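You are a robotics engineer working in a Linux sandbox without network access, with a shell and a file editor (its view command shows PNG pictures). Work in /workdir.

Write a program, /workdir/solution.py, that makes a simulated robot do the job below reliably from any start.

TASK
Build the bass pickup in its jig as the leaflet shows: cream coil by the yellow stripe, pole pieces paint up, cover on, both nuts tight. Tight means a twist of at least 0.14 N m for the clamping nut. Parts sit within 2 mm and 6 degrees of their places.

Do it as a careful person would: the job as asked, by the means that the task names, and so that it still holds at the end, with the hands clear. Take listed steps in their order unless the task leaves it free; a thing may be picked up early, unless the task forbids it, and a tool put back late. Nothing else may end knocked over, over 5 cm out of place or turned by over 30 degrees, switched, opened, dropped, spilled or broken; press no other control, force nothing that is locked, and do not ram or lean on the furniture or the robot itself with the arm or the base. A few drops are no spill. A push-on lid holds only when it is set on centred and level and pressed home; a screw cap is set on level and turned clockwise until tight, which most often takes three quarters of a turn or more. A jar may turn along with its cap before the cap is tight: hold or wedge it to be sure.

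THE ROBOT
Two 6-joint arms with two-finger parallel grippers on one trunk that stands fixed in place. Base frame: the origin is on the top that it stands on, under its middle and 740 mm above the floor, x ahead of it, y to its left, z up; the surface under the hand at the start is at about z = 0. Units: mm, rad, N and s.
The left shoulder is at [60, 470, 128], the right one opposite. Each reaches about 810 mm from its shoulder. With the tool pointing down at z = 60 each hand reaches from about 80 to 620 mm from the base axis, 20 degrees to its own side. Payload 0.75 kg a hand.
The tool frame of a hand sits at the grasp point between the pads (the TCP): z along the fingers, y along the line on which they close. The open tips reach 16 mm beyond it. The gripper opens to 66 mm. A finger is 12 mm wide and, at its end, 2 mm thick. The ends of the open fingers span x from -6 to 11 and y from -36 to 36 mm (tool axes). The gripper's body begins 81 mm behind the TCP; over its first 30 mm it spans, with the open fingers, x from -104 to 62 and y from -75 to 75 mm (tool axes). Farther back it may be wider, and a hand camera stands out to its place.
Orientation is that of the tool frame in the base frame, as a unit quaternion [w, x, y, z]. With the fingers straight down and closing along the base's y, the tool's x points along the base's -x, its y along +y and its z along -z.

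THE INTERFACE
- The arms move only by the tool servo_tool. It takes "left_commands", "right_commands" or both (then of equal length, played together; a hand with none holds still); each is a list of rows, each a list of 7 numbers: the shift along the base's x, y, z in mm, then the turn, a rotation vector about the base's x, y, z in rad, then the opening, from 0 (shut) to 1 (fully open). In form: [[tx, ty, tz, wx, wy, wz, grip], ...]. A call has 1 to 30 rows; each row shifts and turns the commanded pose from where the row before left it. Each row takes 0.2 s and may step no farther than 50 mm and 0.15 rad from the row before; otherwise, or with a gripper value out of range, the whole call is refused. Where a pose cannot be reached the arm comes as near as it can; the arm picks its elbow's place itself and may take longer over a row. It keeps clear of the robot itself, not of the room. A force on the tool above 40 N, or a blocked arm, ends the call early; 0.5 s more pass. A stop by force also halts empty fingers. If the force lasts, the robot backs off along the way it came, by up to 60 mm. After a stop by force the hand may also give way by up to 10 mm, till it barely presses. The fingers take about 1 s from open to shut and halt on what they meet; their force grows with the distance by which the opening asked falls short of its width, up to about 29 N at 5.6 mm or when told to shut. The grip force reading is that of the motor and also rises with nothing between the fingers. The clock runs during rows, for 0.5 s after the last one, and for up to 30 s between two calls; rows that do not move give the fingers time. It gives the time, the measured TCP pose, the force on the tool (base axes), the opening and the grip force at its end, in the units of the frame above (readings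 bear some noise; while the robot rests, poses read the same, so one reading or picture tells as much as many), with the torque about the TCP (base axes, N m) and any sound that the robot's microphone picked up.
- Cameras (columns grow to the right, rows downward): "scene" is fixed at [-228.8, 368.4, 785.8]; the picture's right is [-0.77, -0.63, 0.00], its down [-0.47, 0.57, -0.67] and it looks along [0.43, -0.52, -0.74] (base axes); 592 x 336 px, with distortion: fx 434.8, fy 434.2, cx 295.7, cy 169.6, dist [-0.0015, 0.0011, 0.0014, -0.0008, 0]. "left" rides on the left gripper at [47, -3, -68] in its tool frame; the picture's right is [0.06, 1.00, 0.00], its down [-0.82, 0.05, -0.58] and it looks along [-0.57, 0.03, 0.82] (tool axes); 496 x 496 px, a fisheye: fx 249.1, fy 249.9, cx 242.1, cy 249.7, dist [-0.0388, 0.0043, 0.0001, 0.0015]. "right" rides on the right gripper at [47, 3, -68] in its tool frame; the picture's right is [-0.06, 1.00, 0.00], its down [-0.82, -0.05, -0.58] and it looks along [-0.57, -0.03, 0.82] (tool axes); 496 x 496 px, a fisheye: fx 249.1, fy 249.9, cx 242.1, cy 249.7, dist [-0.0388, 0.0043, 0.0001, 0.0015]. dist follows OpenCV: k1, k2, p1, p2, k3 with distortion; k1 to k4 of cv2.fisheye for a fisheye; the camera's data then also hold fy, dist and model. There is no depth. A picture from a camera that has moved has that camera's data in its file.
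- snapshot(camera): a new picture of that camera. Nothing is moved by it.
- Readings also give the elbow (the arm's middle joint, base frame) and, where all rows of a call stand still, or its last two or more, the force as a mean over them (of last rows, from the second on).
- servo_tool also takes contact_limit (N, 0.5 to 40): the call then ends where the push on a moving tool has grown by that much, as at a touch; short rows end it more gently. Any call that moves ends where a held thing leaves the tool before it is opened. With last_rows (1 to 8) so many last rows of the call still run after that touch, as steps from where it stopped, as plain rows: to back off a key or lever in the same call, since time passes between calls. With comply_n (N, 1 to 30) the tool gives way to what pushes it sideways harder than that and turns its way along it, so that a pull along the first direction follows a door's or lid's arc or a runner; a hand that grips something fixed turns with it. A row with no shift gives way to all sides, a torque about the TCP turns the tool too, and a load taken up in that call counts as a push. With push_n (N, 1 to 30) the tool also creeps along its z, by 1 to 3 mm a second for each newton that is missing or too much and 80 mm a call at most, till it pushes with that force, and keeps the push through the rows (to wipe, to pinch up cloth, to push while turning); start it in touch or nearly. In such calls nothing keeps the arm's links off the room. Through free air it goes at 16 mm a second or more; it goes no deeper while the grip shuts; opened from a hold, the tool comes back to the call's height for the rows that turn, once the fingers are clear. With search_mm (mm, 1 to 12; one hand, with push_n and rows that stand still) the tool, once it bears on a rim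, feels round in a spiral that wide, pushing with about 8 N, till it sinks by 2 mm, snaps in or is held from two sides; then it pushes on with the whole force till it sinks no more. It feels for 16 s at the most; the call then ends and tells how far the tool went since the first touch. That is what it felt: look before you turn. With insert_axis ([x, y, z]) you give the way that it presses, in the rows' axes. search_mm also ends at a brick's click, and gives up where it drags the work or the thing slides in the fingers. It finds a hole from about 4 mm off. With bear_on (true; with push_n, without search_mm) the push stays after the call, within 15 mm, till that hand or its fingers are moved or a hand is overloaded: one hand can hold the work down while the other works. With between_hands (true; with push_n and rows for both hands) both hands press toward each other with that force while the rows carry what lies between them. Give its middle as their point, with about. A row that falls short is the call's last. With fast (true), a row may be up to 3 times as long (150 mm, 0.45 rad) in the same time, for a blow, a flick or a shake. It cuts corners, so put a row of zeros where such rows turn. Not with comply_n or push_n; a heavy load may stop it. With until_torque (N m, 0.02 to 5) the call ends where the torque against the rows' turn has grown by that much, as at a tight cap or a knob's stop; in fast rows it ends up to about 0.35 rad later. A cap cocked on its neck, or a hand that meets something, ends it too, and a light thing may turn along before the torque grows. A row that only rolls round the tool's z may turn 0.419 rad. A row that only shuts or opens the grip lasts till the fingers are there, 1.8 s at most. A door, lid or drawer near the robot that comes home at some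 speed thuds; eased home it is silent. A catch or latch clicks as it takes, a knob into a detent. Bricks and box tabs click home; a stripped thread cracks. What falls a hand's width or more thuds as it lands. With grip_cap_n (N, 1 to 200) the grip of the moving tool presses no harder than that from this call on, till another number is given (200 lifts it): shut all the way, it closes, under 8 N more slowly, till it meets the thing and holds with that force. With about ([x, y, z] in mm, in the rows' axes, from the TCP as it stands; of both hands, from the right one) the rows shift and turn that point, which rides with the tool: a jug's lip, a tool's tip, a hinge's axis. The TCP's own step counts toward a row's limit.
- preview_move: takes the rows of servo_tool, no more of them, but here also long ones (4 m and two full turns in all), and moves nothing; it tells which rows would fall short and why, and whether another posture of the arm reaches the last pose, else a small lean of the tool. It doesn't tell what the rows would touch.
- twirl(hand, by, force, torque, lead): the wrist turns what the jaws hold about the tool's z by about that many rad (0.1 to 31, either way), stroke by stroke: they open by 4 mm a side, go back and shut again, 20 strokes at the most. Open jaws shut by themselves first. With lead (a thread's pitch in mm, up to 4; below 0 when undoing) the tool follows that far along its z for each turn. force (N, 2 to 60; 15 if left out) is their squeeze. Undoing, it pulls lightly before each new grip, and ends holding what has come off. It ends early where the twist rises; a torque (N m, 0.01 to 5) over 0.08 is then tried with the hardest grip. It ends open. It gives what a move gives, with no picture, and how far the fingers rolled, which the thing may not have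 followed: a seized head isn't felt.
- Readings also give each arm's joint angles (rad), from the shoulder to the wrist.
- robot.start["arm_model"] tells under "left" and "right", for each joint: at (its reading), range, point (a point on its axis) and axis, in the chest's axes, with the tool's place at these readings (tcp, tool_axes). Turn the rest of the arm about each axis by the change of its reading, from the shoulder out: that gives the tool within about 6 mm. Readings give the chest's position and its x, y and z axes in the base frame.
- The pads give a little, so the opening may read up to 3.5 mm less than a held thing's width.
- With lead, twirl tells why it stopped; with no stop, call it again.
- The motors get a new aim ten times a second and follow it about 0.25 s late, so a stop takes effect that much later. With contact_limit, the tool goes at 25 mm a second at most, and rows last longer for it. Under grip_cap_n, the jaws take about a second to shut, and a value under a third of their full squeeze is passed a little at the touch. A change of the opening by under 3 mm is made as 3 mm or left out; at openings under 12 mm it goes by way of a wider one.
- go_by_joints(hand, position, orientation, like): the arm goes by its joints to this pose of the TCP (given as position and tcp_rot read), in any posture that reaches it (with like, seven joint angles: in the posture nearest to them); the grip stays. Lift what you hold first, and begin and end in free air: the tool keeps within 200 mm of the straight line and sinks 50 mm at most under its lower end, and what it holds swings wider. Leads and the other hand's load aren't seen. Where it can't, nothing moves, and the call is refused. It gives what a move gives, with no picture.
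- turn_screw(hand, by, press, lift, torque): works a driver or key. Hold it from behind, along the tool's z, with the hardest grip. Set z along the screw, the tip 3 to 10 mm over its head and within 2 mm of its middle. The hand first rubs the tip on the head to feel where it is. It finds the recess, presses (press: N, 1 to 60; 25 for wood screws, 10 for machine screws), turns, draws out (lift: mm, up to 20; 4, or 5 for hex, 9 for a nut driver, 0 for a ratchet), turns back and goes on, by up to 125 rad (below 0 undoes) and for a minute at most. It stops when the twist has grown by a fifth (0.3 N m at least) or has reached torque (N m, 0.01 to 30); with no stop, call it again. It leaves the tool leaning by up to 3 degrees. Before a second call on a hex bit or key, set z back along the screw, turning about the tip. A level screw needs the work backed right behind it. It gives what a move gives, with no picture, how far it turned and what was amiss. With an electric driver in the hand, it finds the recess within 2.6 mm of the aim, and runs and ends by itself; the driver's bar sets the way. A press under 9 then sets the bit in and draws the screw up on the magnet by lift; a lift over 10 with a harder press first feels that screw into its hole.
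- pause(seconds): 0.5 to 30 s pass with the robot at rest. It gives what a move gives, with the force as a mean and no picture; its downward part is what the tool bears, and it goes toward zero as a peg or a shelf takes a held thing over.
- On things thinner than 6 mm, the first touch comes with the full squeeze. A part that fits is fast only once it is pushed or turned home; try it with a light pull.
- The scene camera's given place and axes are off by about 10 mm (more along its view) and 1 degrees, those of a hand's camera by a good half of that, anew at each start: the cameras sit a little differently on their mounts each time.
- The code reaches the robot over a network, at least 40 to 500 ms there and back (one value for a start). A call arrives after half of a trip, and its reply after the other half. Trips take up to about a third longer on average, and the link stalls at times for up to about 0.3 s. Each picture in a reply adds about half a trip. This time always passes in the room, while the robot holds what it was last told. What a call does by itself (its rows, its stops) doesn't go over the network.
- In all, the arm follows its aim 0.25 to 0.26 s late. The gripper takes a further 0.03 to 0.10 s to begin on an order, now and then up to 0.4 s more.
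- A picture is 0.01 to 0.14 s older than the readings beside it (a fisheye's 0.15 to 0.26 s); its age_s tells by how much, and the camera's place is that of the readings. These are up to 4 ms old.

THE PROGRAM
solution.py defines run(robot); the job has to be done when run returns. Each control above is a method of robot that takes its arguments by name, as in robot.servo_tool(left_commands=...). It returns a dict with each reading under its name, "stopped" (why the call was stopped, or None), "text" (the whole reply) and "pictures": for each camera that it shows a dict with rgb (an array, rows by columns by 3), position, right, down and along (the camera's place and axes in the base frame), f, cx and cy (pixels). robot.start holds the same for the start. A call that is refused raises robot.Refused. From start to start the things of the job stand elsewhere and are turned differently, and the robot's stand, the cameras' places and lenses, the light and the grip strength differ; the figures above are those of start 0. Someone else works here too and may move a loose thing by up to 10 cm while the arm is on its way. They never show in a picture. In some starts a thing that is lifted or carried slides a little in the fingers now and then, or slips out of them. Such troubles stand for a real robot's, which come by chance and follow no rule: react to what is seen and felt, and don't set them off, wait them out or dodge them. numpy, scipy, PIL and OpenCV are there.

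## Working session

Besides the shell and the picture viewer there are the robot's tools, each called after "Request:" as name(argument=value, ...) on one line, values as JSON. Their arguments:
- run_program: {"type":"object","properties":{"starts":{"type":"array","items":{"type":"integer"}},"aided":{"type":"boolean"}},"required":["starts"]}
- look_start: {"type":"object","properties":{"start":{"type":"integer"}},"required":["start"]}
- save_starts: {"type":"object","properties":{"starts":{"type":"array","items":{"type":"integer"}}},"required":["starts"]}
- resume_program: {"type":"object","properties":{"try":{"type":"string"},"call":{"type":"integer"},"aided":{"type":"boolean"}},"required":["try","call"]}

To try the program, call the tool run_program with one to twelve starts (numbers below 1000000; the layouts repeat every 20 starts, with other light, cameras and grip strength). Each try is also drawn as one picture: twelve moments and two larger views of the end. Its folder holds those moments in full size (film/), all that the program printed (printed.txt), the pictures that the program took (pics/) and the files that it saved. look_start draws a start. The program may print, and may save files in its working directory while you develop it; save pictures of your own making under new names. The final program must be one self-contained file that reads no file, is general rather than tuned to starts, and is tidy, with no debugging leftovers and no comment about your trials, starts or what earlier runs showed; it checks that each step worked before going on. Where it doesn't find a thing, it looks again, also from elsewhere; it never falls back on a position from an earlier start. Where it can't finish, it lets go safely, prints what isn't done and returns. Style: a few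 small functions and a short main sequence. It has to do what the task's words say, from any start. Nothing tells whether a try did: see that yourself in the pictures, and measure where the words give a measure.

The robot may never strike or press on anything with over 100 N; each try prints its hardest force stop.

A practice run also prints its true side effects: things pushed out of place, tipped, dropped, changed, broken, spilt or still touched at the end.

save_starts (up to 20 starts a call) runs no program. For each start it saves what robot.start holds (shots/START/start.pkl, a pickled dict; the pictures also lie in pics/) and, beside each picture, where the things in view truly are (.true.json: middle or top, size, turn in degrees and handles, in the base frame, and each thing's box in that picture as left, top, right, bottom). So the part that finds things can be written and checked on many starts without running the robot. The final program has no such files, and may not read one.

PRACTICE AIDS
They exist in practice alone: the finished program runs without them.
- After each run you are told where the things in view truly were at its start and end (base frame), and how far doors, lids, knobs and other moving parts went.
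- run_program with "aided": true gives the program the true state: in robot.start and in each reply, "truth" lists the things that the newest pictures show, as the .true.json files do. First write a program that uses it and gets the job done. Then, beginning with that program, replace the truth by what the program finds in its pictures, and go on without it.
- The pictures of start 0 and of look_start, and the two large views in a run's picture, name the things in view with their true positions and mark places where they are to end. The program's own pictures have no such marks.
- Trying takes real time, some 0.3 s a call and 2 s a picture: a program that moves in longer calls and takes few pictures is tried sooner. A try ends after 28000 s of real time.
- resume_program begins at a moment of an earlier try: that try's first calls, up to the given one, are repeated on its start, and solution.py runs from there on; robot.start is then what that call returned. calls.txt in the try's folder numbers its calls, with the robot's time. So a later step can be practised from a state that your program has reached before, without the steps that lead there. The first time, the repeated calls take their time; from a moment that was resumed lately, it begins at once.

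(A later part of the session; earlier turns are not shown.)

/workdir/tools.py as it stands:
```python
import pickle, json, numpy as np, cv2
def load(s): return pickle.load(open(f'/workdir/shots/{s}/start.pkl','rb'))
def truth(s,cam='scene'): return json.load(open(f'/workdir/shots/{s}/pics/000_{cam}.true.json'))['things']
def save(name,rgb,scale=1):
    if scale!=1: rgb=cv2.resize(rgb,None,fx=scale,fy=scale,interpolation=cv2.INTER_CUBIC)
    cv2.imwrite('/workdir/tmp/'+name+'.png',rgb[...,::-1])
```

View /workdir/tmp/a.png

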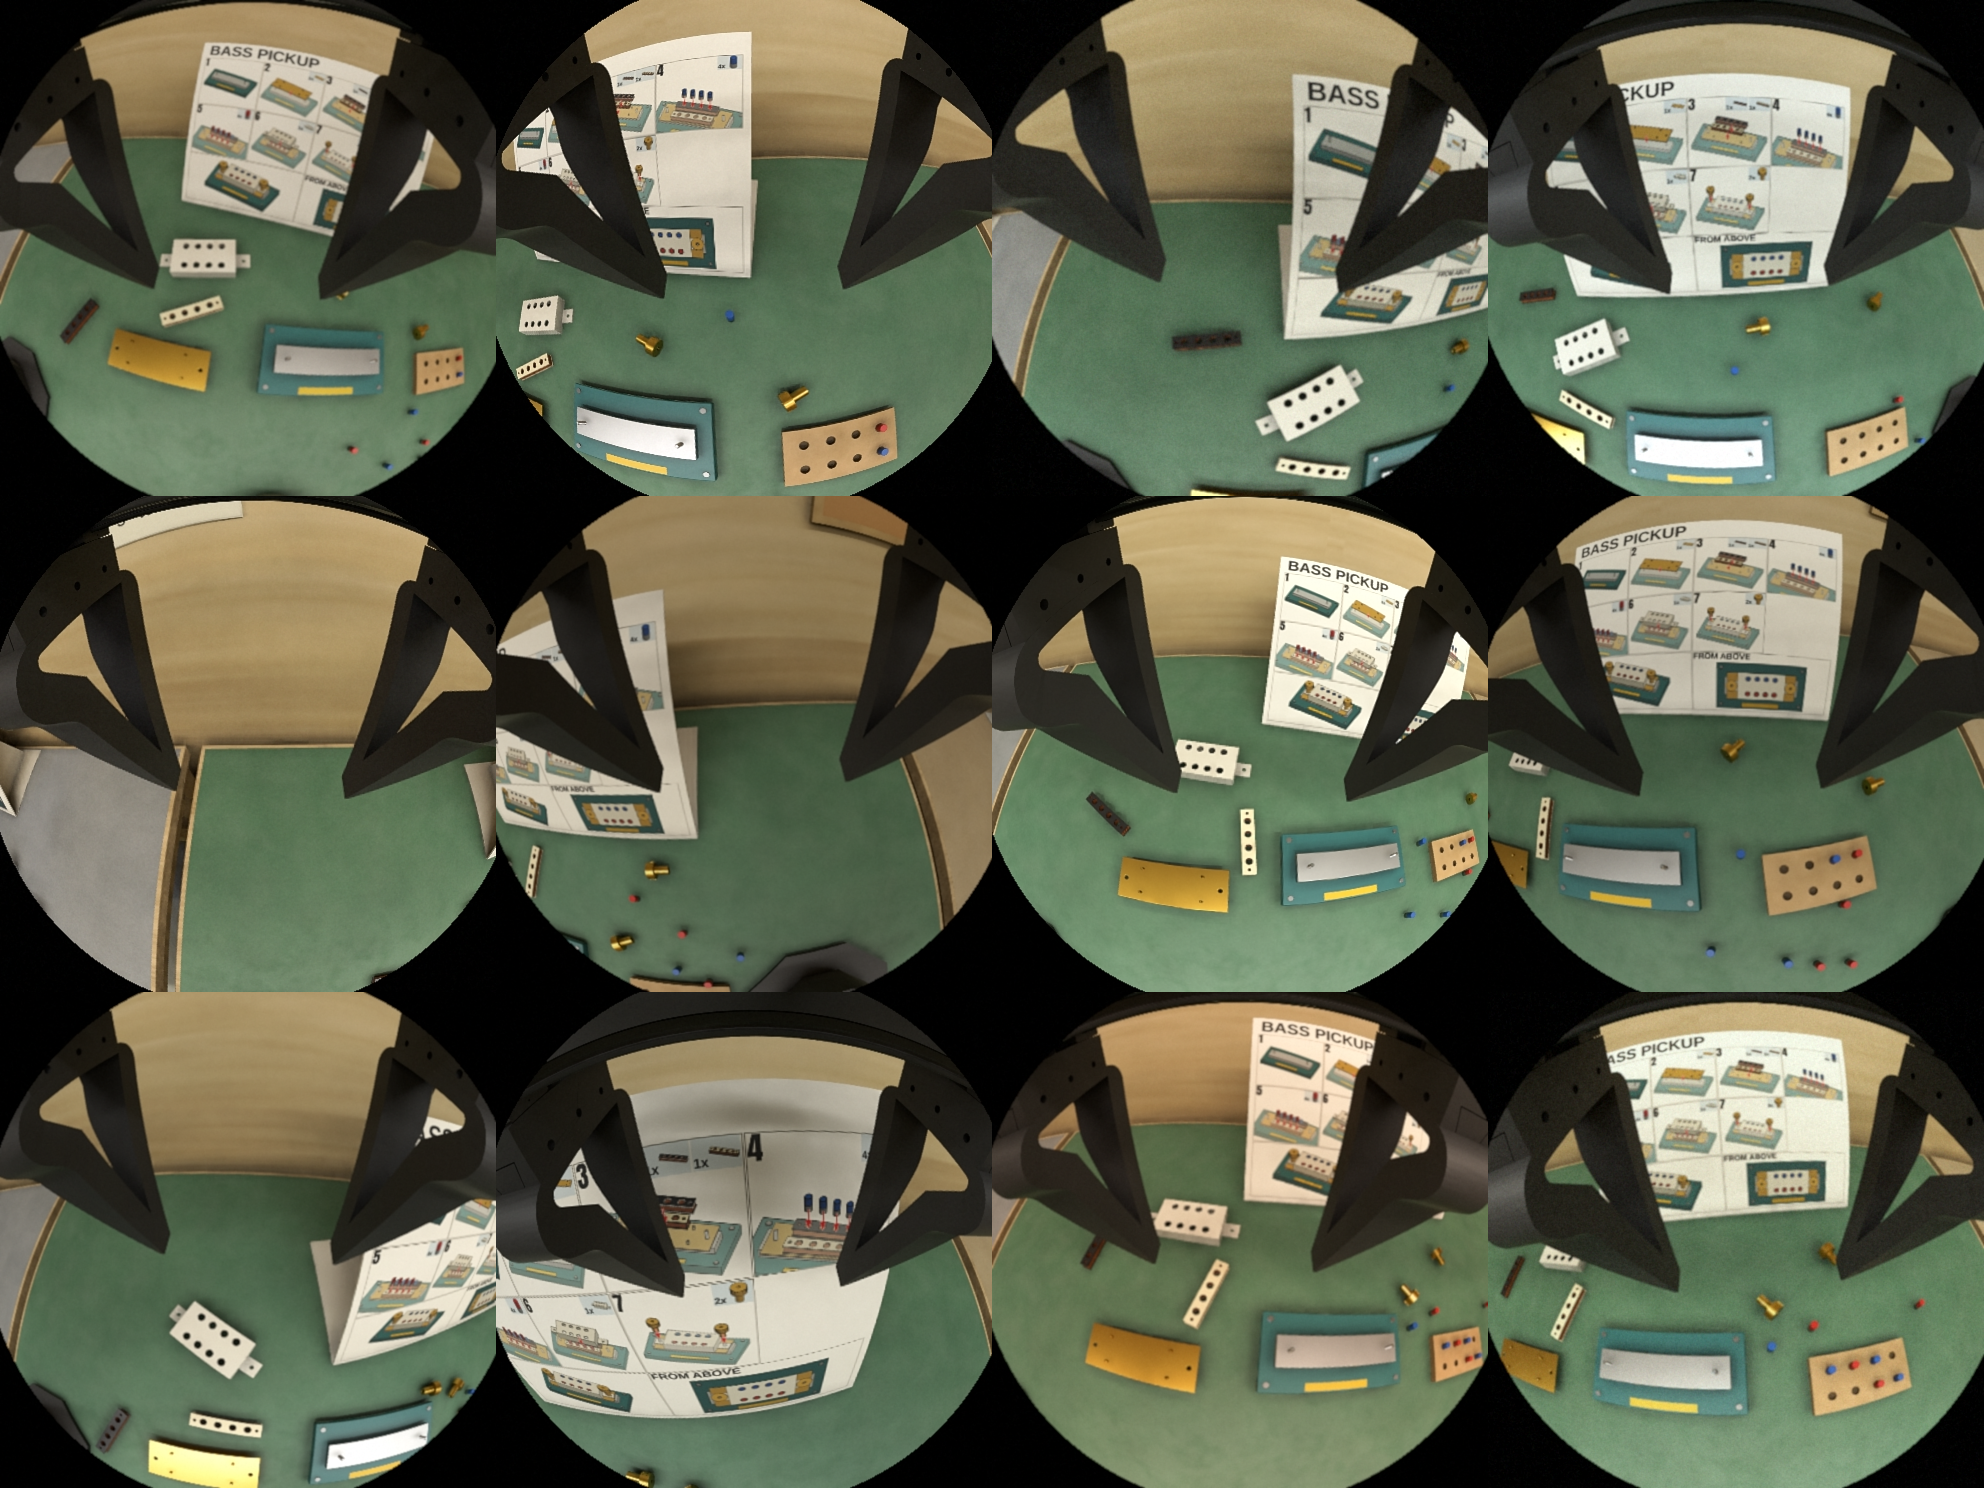

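```bash
cd /workdir; cat > dev.py <<'E'
import numpy as np, time, os, pickle
from scipy.spatial.transform import Rotation as Rot
np.set_printoptions(precision=2,suppress=True,linewidth=200)
def rot(q): return Rot.from_quat([q[1],q[2],q[3],q[0]]).as_matrix()
DOWN=np.diag([-1.,1,-1])
Rx=lambda a:Rot.from_euler('x',a,degrees=True).as_matrix()
Ry=lambda a:Rot.from_euler('y',a,degrees=True).as_matrix()
Rz=lambda a:Rot.from_euler('z',a,degrees=True).as_matrix()
rv=lambda R:Rot.from_matrix(R).as_rotvec()
class Dev:
    def __init__(s,robot):
        s.robot=robot; s.r=robot.start; s.g={'left':1,'right':1}; s.log=[]
    def pose(s,h): return np.array(s.r[h+'_position']),rot(s.r[h+'_tcp_rot'])
    def rows(s,h,rows,**k):
        s.r=s.robot.servo_tool(**{h+'_commands':[[*map(float,r),s.g[h]] for r in rows]},**k); return s.r
    def step(s,h,d,w=(0,0,0),wait=0,v=30,**k):
        d=np.array(d,float);w=np.array(w,float)
        n=int(max(1,np.ceil(np.linalg.norm(d)/v),np.ceil(np.linalg.norm(w)/0.12)))
        return s.rows(h,[[*(d/n),*(w/n)]]*n+[[0]*6]*wait,**k)
    def go(s,h,p,R,**k):
        p0,R0=s.pose(h); return s.step(h,np.array(p)-p0,rv(R@R0.T),**k)
    def snap(s,h,tag=''):
        r=s.robot.snapshot(camera=h); s.log.append(dict(h=h,tag=tag,pic=r['pictures'][h],truth=r.get('truth'),r={k:v for k,v in s.r.items() if k!='pictures'})); return r['pictures'][h]
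    def dump(s): pickle.dump(s.log,open('log.pkl','wb'))
E
cat > solution.py <<'E'
import sys; sys.path.insert(0,'/workdir')
from dev import *
def run(robot):
    D=Dev(robot); h='right'
    def show(t):
        p,R=D.pose(h); print('%-14s'%t,p,np.degrees(rv(R@DOWN.T)),np.array(D.r[h+'_ft_force']),np.array(D.r[h+'_joint angles'])[[0,1,3,4,5,6]].round(3).tolist(),D.r['time'])
    D.go(h,[240,-60,80],DOWN); show('go')
    for i in range(3): D.step(h,[0,0,0],wait=3); show('zero')
    D.r=robot.pause(seconds=5); show('pause')
    for ax in range(3):
        for sg in (1,-1):
            for i in range(8):
                d=np.zeros(3); d[ax]=sg*1.5; D.step(h,d,wait=1); show('step %d %d'%(ax,sg))
E
```

```text
(no output)
```

Request:
run_program(starts=[0])

```text
start 0: the program ran to its end; ended at 63 s after 53 calls; force stops 0; side effects: none; picture: runs/004_start0/film.png
truly, at the start (base frame, mm): pickup baseplate middle [233.0, 185.0, 18.0], turned -90.0 degrees; pickup coil middle [416.0, 22.0, 6.0], turned 140.0 degrees; pole piece middle [73.0, -230.0, 10.0], turned -43.0 degrees; pole piece middle [144.0, -315.0, 10.0], turned 14.0 degrees; pole piece middle [153.0, -176.0, 10.0], turned 116.0 degrees; pole piece middle [191.0, -347.0, 10.0], turned -127.0 degrees; pickup coil middle [317.0, 140.0, 6.0], turned 90.0 degrees; pole piece middle [173.0, -229.0, 10.0], turned 5.0 degrees; pole piece middle [222.0, -330.0, 14.0], turned -90.0 degrees; pole piece middle [205.0, -193.0, 10.0], turned 113.0 degrees; pole piece middle [114.0, -221.0, 10.0], turned 143.0 degrees; pickup cover middle [426.0, 152.0, 10.0], turned -117.0 degrees; clamping nut middle [379.0, -98.0, 11.0], turned -174.0 degrees; clamping nut middle [330.0, -231.0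, 11.0], turned 122.0 degrees; leaflet middle [602.0, -106.0, 133.0], turned -90.0 degrees
truly, at the end (base frame, mm): pickup baseplate middle [233.0, 185.0, 18.0], turned -90.0 degrees; pickup coil middle [416.0, 22.0, 6.0], turned 140.0 degrees; pole piece middle [73.0, -230.0, 10.0], turned -43.0 degrees; pole piece middle [144.0, -315.0, 10.0], turned 14.0 degrees; pole piece middle [153.0, -176.0, 10.0], turned 116.0 degrees; pole piece middle [191.0, -347.0, 10.0], turned -127.0 degrees; pickup coil middle [317.0, 140.0, 6.0], turned 90.0 degrees; pole piece middle [173.0, -229.0, 10.0], turned 5.0 degrees; pole piece middle [222.0, -330.0, 14.0], turned -90.0 degrees; pole piece middle [205.0, -193.0, 10.0], turned 113.0 degrees; pole piece middle [114.0, -221.0, 10.0], turned 143.0 degrees; pickup cover middle [426.0, 152.0, 10.0], turned -117.0 degrees; clamping nut middle [379.0, -98.0, 11.0], turned -174.0 degrees; clamping nut middle [330.0, -231.0, 11.0], turned 122.0 degrees; leaflet middle [602.0, -106.0, 133.0], turned -90.0 degrees
.9 -55.4  77.6] [-0.57 -0.11 -0.23] [2.6 7.4 1.8] [1.168, 0.4, 1.525, -0.005, 1.227, 1.171] 41.5
step 1 -1      [238.3 -57.   75.9] [-0.8  -0.11 -0.23] [3.  8.2 1.7] [1.166, 0.4, 1.531, -0.005, 1.223, 1.169] 42.6
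step 1 -1      [237.7 -58.8  73.6] [-1.03  0.   -0.11] [ 4.5 10.3  1. ] [1.166, 0.4, 1.539, -0.005, 1.22, 1.169] 43.6
step 1 -1      [237.8 -60.2  72.2] [-1.26  0.11 -0.11] [ 4.2 11.   0.4] [1.164, 0.398, 1.545, -0.005, 1.218, 1.168] 44.7
step 1 -1      [237.5 -61.9  70.3] [-1.38  0.23 -0.11] [ 4.8 11.6 -0.1] [1.164, 0.398, 1.553, -0.005, 1.213, 1.168] 45.7
step 2 1       [237.6 -62.1  70.4] [-1.38  0.23 -0.11] [ 4.3  9.5 -1.6] [1.162, 0.398, 1.553, -0.005, 1.213, 1.168] 46.8
step 2 1       [237.6 -62.4  70.6] [-1.38  0.23 -0.11] [ 2.4  6.6 -3.1] [1.162, 0.398, 1.553, -0.005, 1.215, 1.166] 47.8
step 2 1       [237.6 -63.2  70.9] [-1.6   0.34 -0.11] [ 0.8  3.3 -3.8] [1.162, 0.396, 1.553, -0.005, 1.22, 1.166] 48.9
step 2 1       [237.4 -63.7  71.3] [-1.83  0.34 -0.11] [ 1.5  3.5 -5. ] [1.162, 0.396, 1.553, -0.007, 1.223, 1.166] 49.9
step 2 1       [237.3 -64.4  71.8] [-1.95  0.34 -0.11] [ 0.1  2.5 -5.6] [1.162, 0.396, 1.553, -0.007, 1.227, 1.164] 51.0
step 2 1       [237.4 -64.4  72.8] [-1.95  0.46 -0.11] [-0.8 -0.6 -7.6] [1.161, 0.394, 1.55, -0.007, 1.232, 1.164] 52.0
step 2 1       [237.1 -64.8  74.1] [-2.06  0.46 -0.11] [-0.3  0.9 -7.3] [1.161, 0.393, 1.548, -0.007, 1.237, 1.164] 53.1
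step 2 1       [237.4 -64.   75.7] [-2.06  0.46 -0.11] [-1.2  0.9 -6.8] [1.161, 0.393, 1.543, -0.007, 1.243, 1.164] 54.1
step 2 -1      [237.5 -63.8  76.2] [-1.95  0.34 -0.11] [ 1.5  2.5 -5.7] [1.161, 0.391, 1.543, -0.007, 1.243, 1.164] 55.2
step 2 -1      [237.8 -63.6  76.7] [-1.83  0.34 -0.11] [ 1.8  7.8 -0.9] [1.161, 0.391, 1.541, -0.007, 1.241, 1.164] 56.2
step 2 -1      [238.1 -62.7  76.9] [-1.6   0.34 -0.11] [ 2.9  8.  -0.9] [1.161, 0.391, 1.541, -0.007, 1.236, 1.164] 57.3
step 2 -1      [238.2 -62.4  77. ] [-1.49  0.23 -0.11] [ 2.7  7.7 -0.9] [1.161, 0.391, 1.543, -0.007, 1.234, 1.164] 58.3
step 2 -1      [238.5 -61.9  76.9] [-1.26  0.11 -0.11] [ 4.3 10.5  1.2] [1.161, 0.389, 1.543, -0.007, 1.229, 1.164] 59.4
step 2 -1      [238.4 -62.   75.8] [-1.26  0.11 -0.11] [ 4.5 10.1 -0.2] [1.161, 0.389, 1.548, -0.007, 1.223, 1.164] 60.4
step 2 -1      [238.8 -61.5  75.9] [-0.92  0.   -0.11] [3.4 8.4 2.1] [1.161, 0.389, 1.548, -0.007, 1.22, 1.164] 61.5
step 2 -1      [238.9 -61.4  75.2] [-0.92  0.   -0.11] [3.3 7.7 1.4] [1.161, 0.389, 1.552, -0.007, 1.216, 1.164] 62.5
```

```bash
cd /workdir; cat $(ls -d runs/* | tail -1)/printed.txt
```

```text
go             [238.2 -66.4  82.8] [-0.34 -0.23 -0.11] [ -4.1 -10.6  -0.3] [1.157, 0.36, 1.571, -0.003, 1.215, 1.159] 2.2
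zero           [238.  -65.4  82.2] [-0.23 -0.23 -0.11] [ -4.1 -10.2   1. ] [1.159, 0.361, 1.569, -0.005, 1.213, 1.161] 3.7
zero           [238.1 -65.   82.3] [-0.23 -0.23 -0.11] [-3.6 -8.7  0.2] [1.159, 0.361, 1.569, -0.005, 1.213, 1.161] 5.2
zero           [238.2 -64.8  82.5] [-0.11 -0.34 -0.11] [-2.8 -8.2  0.7] [1.159, 0.361, 1.567, -0.005, 1.213, 1.161] 6.6
pause          [238.2 -64.   82.4] [-0.11 -0.34  0.  ] [-1.6 -4.9  1.6] [1.159, 0.363, 1.566, -0.005, 1.211, 1.161] 12.2
step 0 1       [238.2 -63.8  82.3] [-0.11 -0.34  0.  ] [-3.5 -9.3  0.3] [1.159, 0.365, 1.566, -0.005, 1.211, 1.161] 13.3
step 0 1       [239.3 -63.7  81.9] [-0.11 -0.34 -0.11] [ -4.6 -10.4  -1.6] [1.157, 0.367, 1.562, -0.005, 1.211, 1.161] 14.3
step 0 1       [241.8 -63.5  82.1] [ 0.   -0.34 -0.11] [ -5.8 -11.1  -0.7] [1.154, 0.368, 1.559, -0.005, 1.211, 1.155] 15.4
step 0 1       [242.5 -62.7  82.2] [ 0.11 -0.34 -0.11] [ -6.5 -11.3  -0.8] [1.152, 0.372, 1.553, -0.005, 1.213, 1.154] 16.4
step 0 1       [244.1 -63.   81.1] [ 0.   -0.34 -0.11] [ -5.2 -11.6  -0.6] [1.148, 0.374, 1.553, -0.005, 1.213, 1.15] 17.5
step 0 1       [245.9 -63.   81.3] [ 0.   -0.34 -0.11] [-5.  -9.3 -0.7] [1.145, 0.375, 1.55, -0.005, 1.213, 1.148] 18.5
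step 0 1       [247.5 -62.3  81.4] [ 0.11 -0.34 -0.23] [ -5.9 -11.3  -1.6] [1.143, 0.379, 1.545, -0.005, 1.215, 1.147] 19.6
step 0 1       [249.3 -62.6  81.4] [ 0.11 -0.34 -0.23] [ -5.9 -10.7  -1.2] [1.138, 0.38, 1.541, -0.005, 1.216, 1.143] 20.6
step 0 -1      [249.4 -62.5  81.5] [ 0.11 -0.34 -0.23] [-1.9 -4.7  0.5] [1.138, 0.382, 1.539, -0.005, 1.216, 1.141] 21.6
step 0 -1      [249.1 -62.4  81.4] [ 0.11 -0.34 -0.11] [-0.8 -3.   0.3] [1.14, 0.382, 1.539, -0.005, 1.216, 1.143] 22.7
step 0 -1      [248.8 -62.2  81.3] [ 0.   -0.34 -0.11] [ 0.2 -2.   0.3] [1.14, 0.382, 1.539, -0.005, 1.216, 1.143] 23.7
step 0 -1      [246.5 -61.3  81.1] [ 0.   -0.34 -0.11] [0.9 2.9 2.6] [1.145, 0.382, 1.541, -0.005, 1.216, 1.148] 24.8
step 0 -1      [245.6 -61.1  80.8] [ 0.   -0.34 -0.11] [1.7 3.5 2.5] [1.147, 0.382, 1.541, -0.005, 1.216, 1.15] 25.8
step 0 -1      [243.3 -61.8  79.3] [-0.34 -0.23 -0.11] [3.6 5.4 2.4] [1.15, 0.382, 1.546, -0.005, 1.216, 1.154] 26.9
step 0 -1      [241.7 -61.6  78.6] [-0.46 -0.23 -0.11] [2.5 3.5 1.3] [1.154, 0.382, 1.55, -0.005, 1.215, 1.157] 27.9
step 0 -1      [240.4 -62.2  77.9] [-0.46 -0.11 -0.11] [3.  6.4 2.6] [1.157, 0.382, 1.552, -0.005, 1.215, 1.159] 28.9
step 1 1       [239.6 -61.7  77.8] [-0.46 -0.11 -0.11] [-0.8 -1.  -0.4] [1.159, 0.382, 1.553, -0.005, 1.215, 1.162] 30.0
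step 1 1       [239.2 -61.4  77.9] [-0.46 -0.23 -0.11] [-2.6 -5.3 -1.6] [1.161, 0.382, 1.552, -0.005, 1.215, 1.162] 31.0
step 1 1       [238.7 -59.8  79.3] [-0.23 -0.34 -0.11] [ -4.  -10.7  -2.4] [1.162, 0.382, 1.546, -0.005, 1.215, 1.166] 32.1
step 1 1       [239.1 -57.9  81.1] [ 0.   -0.34 -0.11] [ -4.7 -11.8  -1.9] [1.162, 0.382, 1.539, -0.005, 1.216, 1.166] 33.1
step 1 1       [239.2 -55.8  81.1] [ 0.   -0.34 -0.11] [ -3.8 -11.7  -1.6] [1.164, 0.387, 1.531, -0.005, 1.22, 1.168] 34.2
step 1 1       [239.3 -55.   81.2] [ 0.   -0.34 -0.11] [ -4.4 -12.7  -1.1] [1.166, 0.391, 1.527, -0.005, 1.222, 1.169] 35.2
step 1 1       [239.3 -52.9  81.4] [ 0.   -0.34 -0.11] [ -5.2 -11.8  -1.9] [1.168, 0.396, 1.517, -0.005, 1.225, 1.171] 36.3
step 1 1       [239.2 -52.   81.6] [ 0.   -0.34 -0.11] [ -5.1 -12.2  -2. ] [1.168, 0.398, 1.511, -0.005, 1.229, 1.171] 37.3
step 1 -1      [239.2 -51.7  81.7] [ 0.   -0.34 -0.11] [-2.3 -5.1  0.3] [1.168, 0.4, 1.511, -0.005, 1.229, 1.173] 38.4
step 1 -1      [239.2 -51.8  81.5] [ 0.   -0.34 -0.11] [1.1 3.1 2.9] [1.168, 0.4, 1.511, -0.005, 1.229, 1.173] 39.4
step 1 -1      [238.4 -53.8  79.4] [-0.34 -0.34 -0.11] [1.7 6.1 3.2] [1.168, 0.4, 1.518, -0.005, 1.227, 1.173] 40.5
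step 1 -1      [237.9 -55.4  77.6] [-0.57 -0.11 -0.23] [2.6 7.4 1.8] [1.168, 0.4, 1.525, -0.005, 1.227, 1.171] 41.5
step 1 -1      [238.3 -57.   75.9] [-0.8  -0.11 -0.23] [3.  8.2 1.7] [1.166, 0.4, 1.531, -0.005, 1.223, 1.169] 42.6
step 1 -1      [237.7 -58.8  73.6] [-1.03  0.   -0.11] [ 4.5 10.3  1. ] [1.166, 0.4, 1.539, -0.005, 1.22, 1.169] 43.6
step 1 -1      [237.8 -60.2  72.2] [-1.26  0.11 -0.11] [ 4.2 11.   0.4] [1.164, 0.398, 1.545, -0.005, 1.218, 1.168] 44.7
step 1 -1      [237.5 -61.9  70.3] [-1.38  0.23 -0.11] [ 4.8 11.6 -0.1] [1.164, 0.398, 1.553, -0.005, 1.213, 1.168] 45.7
step 2 1       [237.6 -62.1  70.4] [-1.38  0.23 -0.11] [ 4.3  9.5 -1.6] [1.162, 0.398, 1.553, -0.005, 1.213, 1.168] 46.8
step 2 1       [237.6 -62.4  70.6] [-1.38  0.23 -0.11] [ 2.4  6.6 -3.1] [1.162, 0.398, 1.553, -0.005, 1.215, 1.166] 47.8
step 2 1       [237.6 -63.2  70.9] [-1.6   0.34 -0.11] [ 0.8  3.3 -3.8] [1.162, 0.396, 1.553, -0.005, 1.22, 1.166] 48.9
step 2 1       [237.4 -63.7  71.3] [-1.83  0.34 -0.11] [ 1.5  3.5 -5. ] [1.162, 0.396, 1.553, -0.007, 1.223, 1.166] 49.9
step 2 1       [237.3 -64.4  71.8] [-1.95  0.34 -0.11] [ 0.1  2.5 -5.6] [1.162, 0.396, 1.553, -0.007, 1.227, 1.164] 51.0
step 2 1       [237.4 -64.4  72.8] [-1.95  0.46 -0.11] [-0.8 -0.6 -7.6] [1.161, 0.394, 1.55, -0.007, 1.232, 1.164] 52.0
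step 2 1       [237.1 -64.8  74.1] [-2.06  0.46 -0.11] [-0.3  0.9 -7.3] [1.161, 0.393, 1.548, -0.007, 1.237, 1.164] 53.1
step 2 1       [237.4 -64.   75.7] [-2.06  0.46 -0.11] [-1.2  0.9 -6.8] [1.161, 0.393, 1.543, -0.007, 1.243, 1.164] 54.1
step 2 -1      [237.5 -63.8  76.2] [-1.95  0.34 -0.11] [ 1.5  2.5 -5.7] [1.161, 0.391, 1.543, -0.007, 1.243, 1.164] 55.2
step 2 -1      [237.8 -63.6  76.7] [-1.83  0.34 -0.11] [ 1.8  7.8 -0.9] [1.161, 0.391, 1.541, -0.007, 1.241, 1.164] 56.2
step 2 -1      [238.1 -62.7  76.9] [-1.6   0.34 -0.11] [ 2.9  8.  -0.9] [1.161, 0.391, 1.541, -0.007, 1.236, 1.164] 57.3
step 2 -1      [238.2 -62.4  77. ] [-1.49  0.23 -0.11] [ 2.7  7.7 -0.9] [1.161, 0.391, 1.543, -0.007, 1.234, 1.164] 58.3
step 2 -1      [238.5 -61.9  76.9] [-1.26  0.11 -0.11] [ 4.3 10.5  1.2] [1.161, 0.389, 1.543, -0.007, 1.229, 1.164] 59.4
step 2 -1      [238.4 -62.   75.8] [-1.26  0.11 -0.11] [ 4.5 10.1 -0.2] [1.161, 0.389, 1.548, -0.007, 1.223, 1.164] 60.4
step 2 -1      [238.8 -61.5  75.9] [-0.92  0.   -0.11] [3.4 8.4 2.1] [1.161, 0.389, 1.548, -0.007, 1.22, 1.164] 61.5
step 2 -1      [238.9 -61.4  75.2] [-0.92  0.   -0.11] [3.3 7.7 1.4] [1.161, 0.389, 1.552, -0.007, 1.216, 1.164] 62.5
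```

```bash
cd /workdir; cat >> dev.py <<'E'
class Dev2(Dev):
    def __init__(s,robot):
        super().__init__(robot); s.cmd={h:s.pose(h) for h in s.g}
    def rows(s,h,rows,**k):
        r=super().rows(h,rows,**k); p,R=s.cmd[h]
        for x in rows: p=p+np.array(x[:3]); R=Rot.from_rotvec(x[3:6]).as_matrix()@R
        s.cmd[h]=(p,R)
        odd=[k for k in r if 'reach' in k or 'short' in k]
        if odd or r['stopped']: print('!!',h,r['stopped'],[(k,r[k]) for k in odd]); s.cmd[h]=s.pose(h)
        return r
    def go(s,h,p,R,**k):
        p0,R0=s.cmd[h]; return s.step(h,np.array(p)-p0,rv(R@R0.T),**k)
    def snap(s,h,tag=''):
        pic=super().snap(h,tag); s.log[-1]['cmd']=s.cmd[h]; return pic
E
cat > solution.py <<'E'
import sys; sys.path.insert(0,'/workdir')
from dev import *
def run(robot):
    D=Dev2(robot); rng=np.random.default_rng(0)
    pickle.dump(robot.start,open('start.pkl','wb'))
    J=np.array([233,-15,0.])
    for h,sg in (('left',1),('right',-1)):
        o='right' if h=='left' else 'left'
        D.go(o,[250,-300*sg,200],DOWN)
        D.go(h,[330,250*sg,170],DOWN)
        for g in (1,.75,.5,.3,.15,0,1):
            D.g[h]=g; D.step(h,[0,0,0],wait=5); D.snap(h,'finger')
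        for i,yaw in enumerate([0,0,0,-30,-60,-90,-90,-90,-90,-120,-60,0,30,60,90,90,60,0,0,0]):
            R=Rot.from_rotvec(np.radians([*rng.uniform(-15,15,2),0])).as_matrix()@Rz(yaw*sg)@DOWN
            p=J+[*rng.uniform(-35,35,2),rng.uniform(65,150)]+[0,15*sg,0]
            D.go(h,p,R,wait=3); D.snap(h,'jig')
        if h=='left':
            for c in ([233,185],[317,140],[400,40],[410,150]):
                for yaw in (0,-45,-90):
                    D.go(h,[*c,rng.uniform(55,80)],Rz(yaw)@DOWN,wait=3); D.snap(h,'part')
        else:
            for c in ([330,-231],[379,-98],[240,-290],[170,-220]):
                for yaw in (0,45,90):
                    D.go(h,[*c,rng.uniform(55,70)],Rz(yaw)@DOWN,wait=3); D.snap(h,'part')
        D.go(h,[250,300*sg,200],DOWN)
    D.dump()
E
```

```text
(no output)
```

Request:
run_program(starts=[0,20,17])

```text
start 0: the program ran to its end; ended at 225 s after 162 calls; force stops 0; side effects: none; picture: runs/005_start0/film.png
truly, at the start (base frame, mm): pickup baseplate middle [233.0, 185.0, 18.0], turned -90.0 degrees; pickup coil middle [416.0, 22.0, 6.0], turned 140.0 degrees; pole piece middle [73.0, -230.0, 10.0], turned -43.0 degrees; pole piece middle [144.0, -315.0, 10.0], turned 14.0 degrees; pole piece middle [153.0, -176.0, 10.0], turned 116.0 degrees; pole piece middle [191.0, -347.0, 10.0], turned -127.0 degrees; pickup coil middle [317.0, 140.0, 6.0], turned 90.0 degrees; pole piece middle [173.0, -229.0, 10.0], turned 5.0 degrees; pole piece middle [222.0, -330.0, 14.0], turned -90.0 degrees; pole piece middle [205.0, -193.0, 10.0], turned 113.0 degrees; pole piece middle [114.0, -221.0, 10.0], turned 143.0 degrees; pickup cover middle [426.0, 152.0, 10.0], turned -117.0 degrees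; clamping nut middle [379.0, -98.0, 11.0], turned -174.0 degrees; clamping nut middle [330.0, -231.0, 11.0], turned 122.0 degrees; leaflet middle [602.0, -106.0, 133.0], turned -90.0 degrees
truly, at the end (base frame, mm): pickup baseplate middle [233.0, 185.0, 18.0], turned -90.0 degrees; pickup coil middle [416.0, 22.0, 6.0], turned 140.0 degrees; pole piece middle [73.0, -230.0, 10.0], turned -43.0 degrees; pole piece middle [144.0, -315.0, 10.0], turned 14.0 degrees; pole piece middle [153.0, -176.0, 10.0], turned 116.0 degrees; pole piece middle [191.0, -347.0, 10.0], turned -127.0 degrees; pickup coil middle [317.0, 140.0, 6.0], turned 90.0 degrees; pole piece middle [173.0, -229.0, 10.0], turned 5.0 degrees; pole piece middle [222.0, -330.0, 14.0], turned -90.0 degrees; pole piece middle [205.0, -193.0, 10.0], turned 113.0 degrees; pole piece middle [114.0, -221.0, 10.0], turned 143.0 degrees; pickup cover middle [426.0, 152.0, 10.0], turned -117.0 degrees; clamping nut middle [379.0, -98.0, 11.0], turned -174.0 degrees; clamping nut middle [330.0, -231.0, 11.0], turned 122.0 degrees; leaflet middle [602.0, -106.0, 133.0], turned -90.0 degrees

start 20: the program ran to its end; ended at 224 s after 162 calls; force stops 0; side effects: none; picture: runs/005_start20/film.png
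truly, at the start (base frame, mm): pickup baseplate middle [233.0, 185.0, 18.0], turned -90.0 degrees; pickup coil middle [416.0, 22.0, 6.0], turned 140.0 degrees; pole piece middle [73.0, -230.0, 10.0], turned -43.0 degrees; pole piece middle [144.0, -315.0, 10.0], turned 14.0 degrees; pole piece middle [153.0, -176.0, 10.0], turned 116.0 degrees; pole piece middle [191.0, -347.0, 10.0], turned -127.0 degrees; pickup coil middle [317.0, 140.0, 6.0], turned 90.0 degrees; pole piece middle [173.0, -229.0, 10.0], turned 5.0 degrees; pole piece middle [222.0, -330.0, 14.0], turned -90.0 degrees; pole piece middle [205.0, -193.0, 10.0], turned 113.0 degrees; pole piece middle [114.0, -221.0, 10.0], turned 143.0 degrees; pickup cover middle [426.0, 152.0, 10.0], turned -117.0 degrees; clamping nut middle [379.0, -98.0, 11.0], turned -174.0 degrees; clamping nut middle [330.0, -231.0, 11.0], turned 122.0 degrees; leaflet middle [602.0, -106.0, 133.0], turned -90.0 degrees
truly, at the end (base frame, mm): pickup baseplate middle [233.0, 185.0, 18.0], turned -90.0 degrees; pickup coil middle [416.0, 22.0, 6.0], turned 140.0 degrees; pole piece middle [73.0, -230.0, 10.0], turned -43.0 degrees; pole piece middle [144.0, -315.0, 10.0], turned 14.0 degrees; pole piece middle [153.0, -176.0, 10.0], turned 116.0 degrees; pole piece middle [191.0, -347.0, 10.0], turned -127.0 degrees; pickup coil middle [317.0, 140.0, 6.0], turned 90.0 degrees; pole piece middle [173.0, -229.0, 10.0], turned 5.0 degrees; pole piece middle [222.0, -330.0, 14.0], turned -90.0 degrees; pole piece middle [205.0, -193.0, 10.0], turned 113.0 degrees; pole piece middle [114.0, -221.0, 10.0], turned 143.0 degrees; pickup cover middle [426.0, 152.0, 10.0], turned -117.0 degrees; clamping nut middle [379.0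, -98.0, 11.0], turned -174.0 degrees; clamping nut middle [330.0, -231.0, 11.0], turned 122.0 degrees; leaflet middle [602.0, -106.0, 133.0], turned -90.0 degrees

start 17: the program ran to its end; ended at 244 s after 162 calls; force stops 0; side effects: none; picture: runs/005_start17/film.png
truly, at the start (base frame, mm): pickup baseplate middle [233.0, 185.0, 18.0], turned -90.0 degrees; pickup coil middle [318.0, 106.0, 6.0], turned -90.0 degrees; pole piece middle [159.0, -153.0, 10.0], turned 87.0 degrees; pole piece middle [84.0, -276.0, 10.0], turned -96.0 degrees; pole piece middle [185.0, -67.0, 10.0], turned -26.0 degrees; pole piece middle [167.0, -343.0, 10.0], turned -109.0 degrees; pickup coil middle [173.0, 350.0, 6.0], turned -43.0 degrees; pole piece middle [138.0, -217.0, 10.0], turned -44.0 degrees; pole piece middle [222.0, -330.0, 14.0], turned -90.0 degrees; pole piece middle [201.0, -173.0, 10.0], turned -146.0 degrees; pole piece middle [43.0, -207.0, 10.0], turned 61.0 degrees; pickup cover middle [411.0, 109.0, 10.0], turned 92.0 degrees; clamping nut middle [292.0, -167.0, 11.0], turned 29.0 degrees; clamping nut middle [354.0, -315.0, 11.0], turned 74.0 degrees; leaflet middle [595.0, -57.0, 133.0], turned -97.0 degrees
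truly, at the end (base frame, mm): pickup baseplate middle [233.0, 185.0, 18.0], turned -90.0 degrees; pickup coil middle [327.0, 164.0, 6.0], turned -86.0 degrees; pole piece middle [159.0, -153.0, 10.0], turned 87.0 degrees; pole piece middle [84.0, -276.0, 10.0], turned -96.0 degrees; pole piece middle [185.0, -67.0, 10.0], turned -26.0 degrees; pole piece middle [167.0, -343.0, 10.0], turned -109.0 degrees; pickup coil middle [173.0, 350.0, 6.0], turned -43.0 degrees; pole piece middle [138.0, -217.0, 10.0], turned -44.0 degrees; pole piece middle [222.0, -330.0, 14.0], turned -90.0 degrees; pole piece middle [201.0, -173.0, 10.0], turned -146.0 degrees; pole piece middle [43.0, -207.0, 10.0], turned 61.0 degrees; pickup cover middle [411.0, 109.0, 10.0], turned 92.0 degrees; clamping nut middle [292.0, -167.0, 11.0], turned 29.0 degrees; clamping nut middle [354.0, -315.0, 11.0], turned 74.0 degrees; leaflet middle [595.0, -57.0, 133.0], turned -97.0 degrees
```

```bash
cd /workdir; cat runs/005_start0/printed.txt | cut -c1-200; cat >> tools.py <<'E'
def log(run): return pickle.load(open(f'/workdir/runs/{run}/log.pkl','rb'))
def grid(ims,n):
    ims=list(ims)
    while len(ims)%n: ims.append(np.zeros_like(ims[0]))
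    return np.vstack([np.hstack(ims[i:i+n]) for i in range(0,len(ims),n)])
def flip(im): return np.ascontiguousarray(im[::-1,::-1])
E
python3 -c "
from tools import *
L=log('005_start0')
for i,e in enumerate(L): print(i,e['h'][0],e['tag'],int(e['r'][e['h']+'_position'][2]),e['r'][e['h']+'_gripper_width'],end=' | ')
g=lambda im:(255*(im/255.)**0.6).astype(np.uint8)
save('a',grid([g(flip(L[i]['pic']['rgb'])) for i in (39,41,43,44)]+[flip(L[i]['pic']['rgb']) for i in (7,12,13,14,52,53,54,60)],4))
"
```

```text
0 l finger 169 66.0 | 1 l finger 169 50.0 | 2 l finger 169 33.0 | 3 l finger 170 20.0 | 4 l finger 170 10.0 | 5 l finger 170 0.0 | 6 l finger 171 66.0 | 7 l jig 136 66.0 | 8 l jig 147 66.0 | 9 l jig 134 66.0 | 10 l jig 88 66.0 | 11 l jig 106 66.0 | 12 l jig 122 66.0 | 13 l jig 98 66.0 | 14 l jig 84 66.0 | 15 l jig 100 66.0 | 16 l jig 138 66.0 | 17 l jig 76 66.0 | 18 l jig 56 66.0 | 19 l jig 79 66.0 | 20 l jig 77 66.0 | 21 l jig 96 66.0 | 22 l jig 92 66.0 | 23 l jig 103 66.0 | 24 l jig 130 66.0 | 25 l jig 136 66.0 | 26 l jig 123 66.0 | 27 l part 67 66.0 | 28 l part 65 66.0 | 29 l part 71 66.0 | 30 l part 82 66.0 | 31 l part 69 66.0 | 32 l part 71 66.0 | 33 l part 68 66.0 | 34 l part 79 66.0 | 35 l part 62 66.0 | 36 l part 61 66.0 | 37 l part 62 66.0 | 38 l part 61 66.0 | 39 r finger 172 66.0 | 40 r finger 172 50.0 | 41 r finger 173 33.0 | 42 r finger 173 20.0 | 43 r finger 173 10.0 | 44 r finger 173 0.0 | 45 r finger 173 66.0 | 46 r jig 145 66.0 | 47 r jig 102 66.0 | 48 r jig 128 66.0 | 49 r jig 113 66.0 | 50 r jig 121 66.0 | 51 r jig 115 66.0 | 52 r jig 55 66.0 | 53 r jig 83 66.0 | 54 r jig 144 66.0 | 55 r jig 86 66.0 | 56 r jig 72 66.0 | 57 r jig 136 66.0 | 58 r jig 122 66.0 | 59 r jig 69 66.0 | 60 r jig 100 66.0 | 61 r jig 97 66.0 | 62 r jig 65 66.0 | 63 r jig 74 66.0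 | 64 r jig 128 66.0 | 65 r jig 98 66.0 | 66 r part 49 66.0 | 67 r part 56 66.0 | 68 r part 57 66.0 | 69 r part 59 66.0 | 70 r part 63 66.0 | 71 r part 62 66.0 | 72 r part 67 66.0 | 73 r part 67 66.0 | 74 r part 67 66.0 | 75 r part 59 66.0 | 76 r part 59 66.0 | 77 r part 58 66.0 | 
```

View /workdir/tmp/a.png

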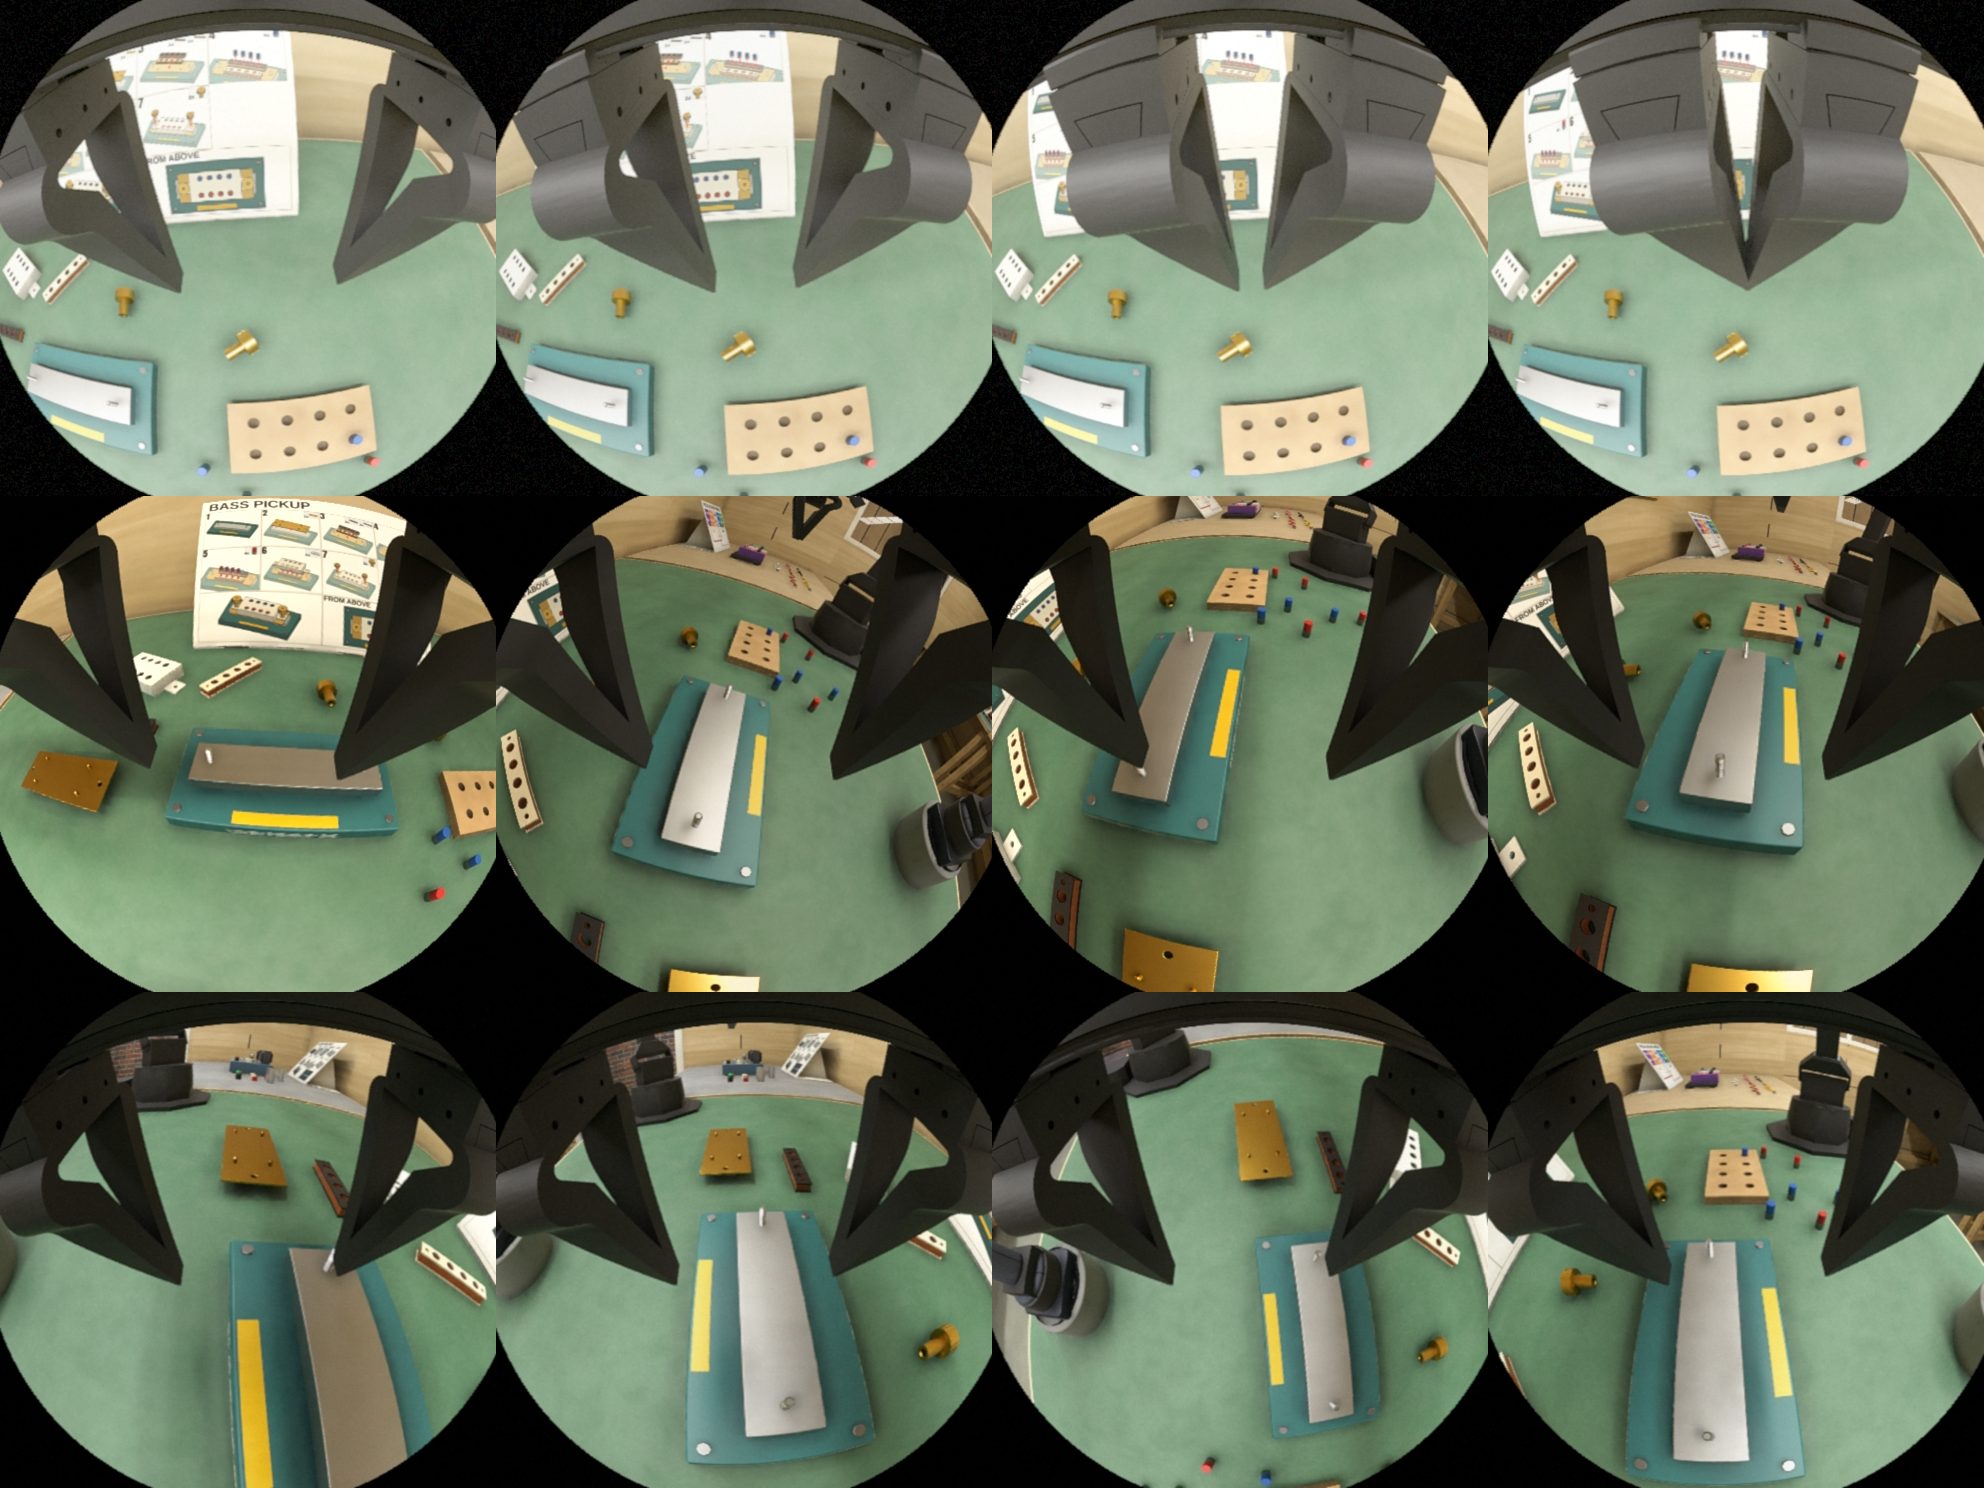

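```bash
cd /workdir; cat > vis0.py <<'E'
import numpy as np, cv2
from scipy.spatial.transform import Rotation as Rot
from scipy.optimize import least_squares
np.set_printoptions(precision=2,suppress=True,linewidth=200)
def pose(R=np.eye(3),p=(0,0,0)):
    T=np.eye(4);T[:3,:3]=R;T[:3,3]=p;return T
def inv(T): return pose(T[:3,:3].T,-T[:3,:3].T@T[:3,3])
def ap(T,P): return np.asarray(P,float)@T[:3,:3].T+T[:3,3]
def exp(x): return pose(Rot.from_rotvec(x[3:6]).as_matrix(),x[:3])
def logT(T): return np.r_[T[:3,3],Rot.from_matrix(T[:3,:3]).as_rotvec()]
def rot(q): return Rot.from_quat([q[1],q[2],q[3],q[0]]).as_matrix()
def yaw(a,p=(0,0,0)): return pose(Rot.from_euler('z',a,degrees=True).as_matrix(),p)
def deg(x): return np.r_[x[:3],np.degrees(x[3:])]
class View:
    def __init__(s,pic):
        s.rgb=pic['rgb']; s.f=np.array([pic['f'],pic['fy']]); s.c=np.array([pic['cx'],pic['cy']]); s.k=pic['dist']
        R=np.stack([pic['right'],pic['down'],pic['along']],1); s.T=pose(Rot.from_matrix(R).as_matrix(),pic['position'])
        s.im=cv2.GaussianBlur(s.rgb.astype(np.float32),(0,0),0.7); s.free=np.zeros(s.rgb.shape[:2],np.uint8)
        cv2.circle(s.free,(242,250),262,1,-1)
    def proj(s,P):
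        r=np.hypot(P[...,0],P[...,1])+1e-9; t=np.arctan2(r,P[...,2]); u=t*t; k=s.k
        return P[...,:2]*(t*(1+u*(k[0]+u*(k[1]+u*(k[2]+u*k[3]))))/r)[...,None]*s.f+s.c
    def rays(s,uv):
        m=(np.asarray(uv,float)-s.c)/s.f; d=np.linalg.norm(m,axis=-1)+1e-9; t=d.copy(); k=s.k
        for _ in range(8): u=t*t; t=d/(1+u*(k[0]+u*(k[1]+u*(k[2]+u*k[3]))))
        return np.concatenate([m*(np.sin(t)/d)[...,None],np.cos(t)[...,None]],-1)
    def at(s,uv,im=None):
        uv=uv.astype(np.float32); return cv2.remap(s.im if im is None else im,uv[...,0],uv[...,1],cv2.INTER_LINEAR,borderMode=cv2.BORDER_REPLICATE)
    def ground(s,uv,z,T=None):
        T=s.T if T is None else T; d=s.rays(uv)@T[:3,:3].T; return T[:3,3]+d*((z-T[2,3])/d[...,2])[...,None]
    def ortho(s,c,half,z,T=None,res=0.25):
        T=s.T if T is None else T
        x=c[0]-np.arange(-half[0],half[0],res); y=c[1]-np.arange(-half[1],half[1],res)
        X,Y=np.meshgrid(x,y,indexing='ij'); uv=s.proj(ap(inv(T),np.stack([X,Y,X*0+z],-1))).astype(np.float32)
        return cv2.remap(s.rgb,uv[...,0],uv[...,1],cv2.INTER_CUBIC)
def tcp(e): return pose(rot(e['r'][e['h']+'_tcp_rot']),e['r'][e['h']+'_position'])
E
python3 -c "
from tools import *; from vis0 import *
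L=log('005_start0')
ims=[]
for i in (54,53,14,7):
    v=View(L[i]['pic']); o=v.ortho((233,-15),(70,115),12,res=0.25)
    for k in range(0,o.shape[0],40): o[k,::4]=(255,0,255)
    for k in range(20,o.shape[1],40): o[::4,k]=(255,0,255)
    ims.append(o)
save('a',grid(ims,2))
"
```

```text
(no output)
```

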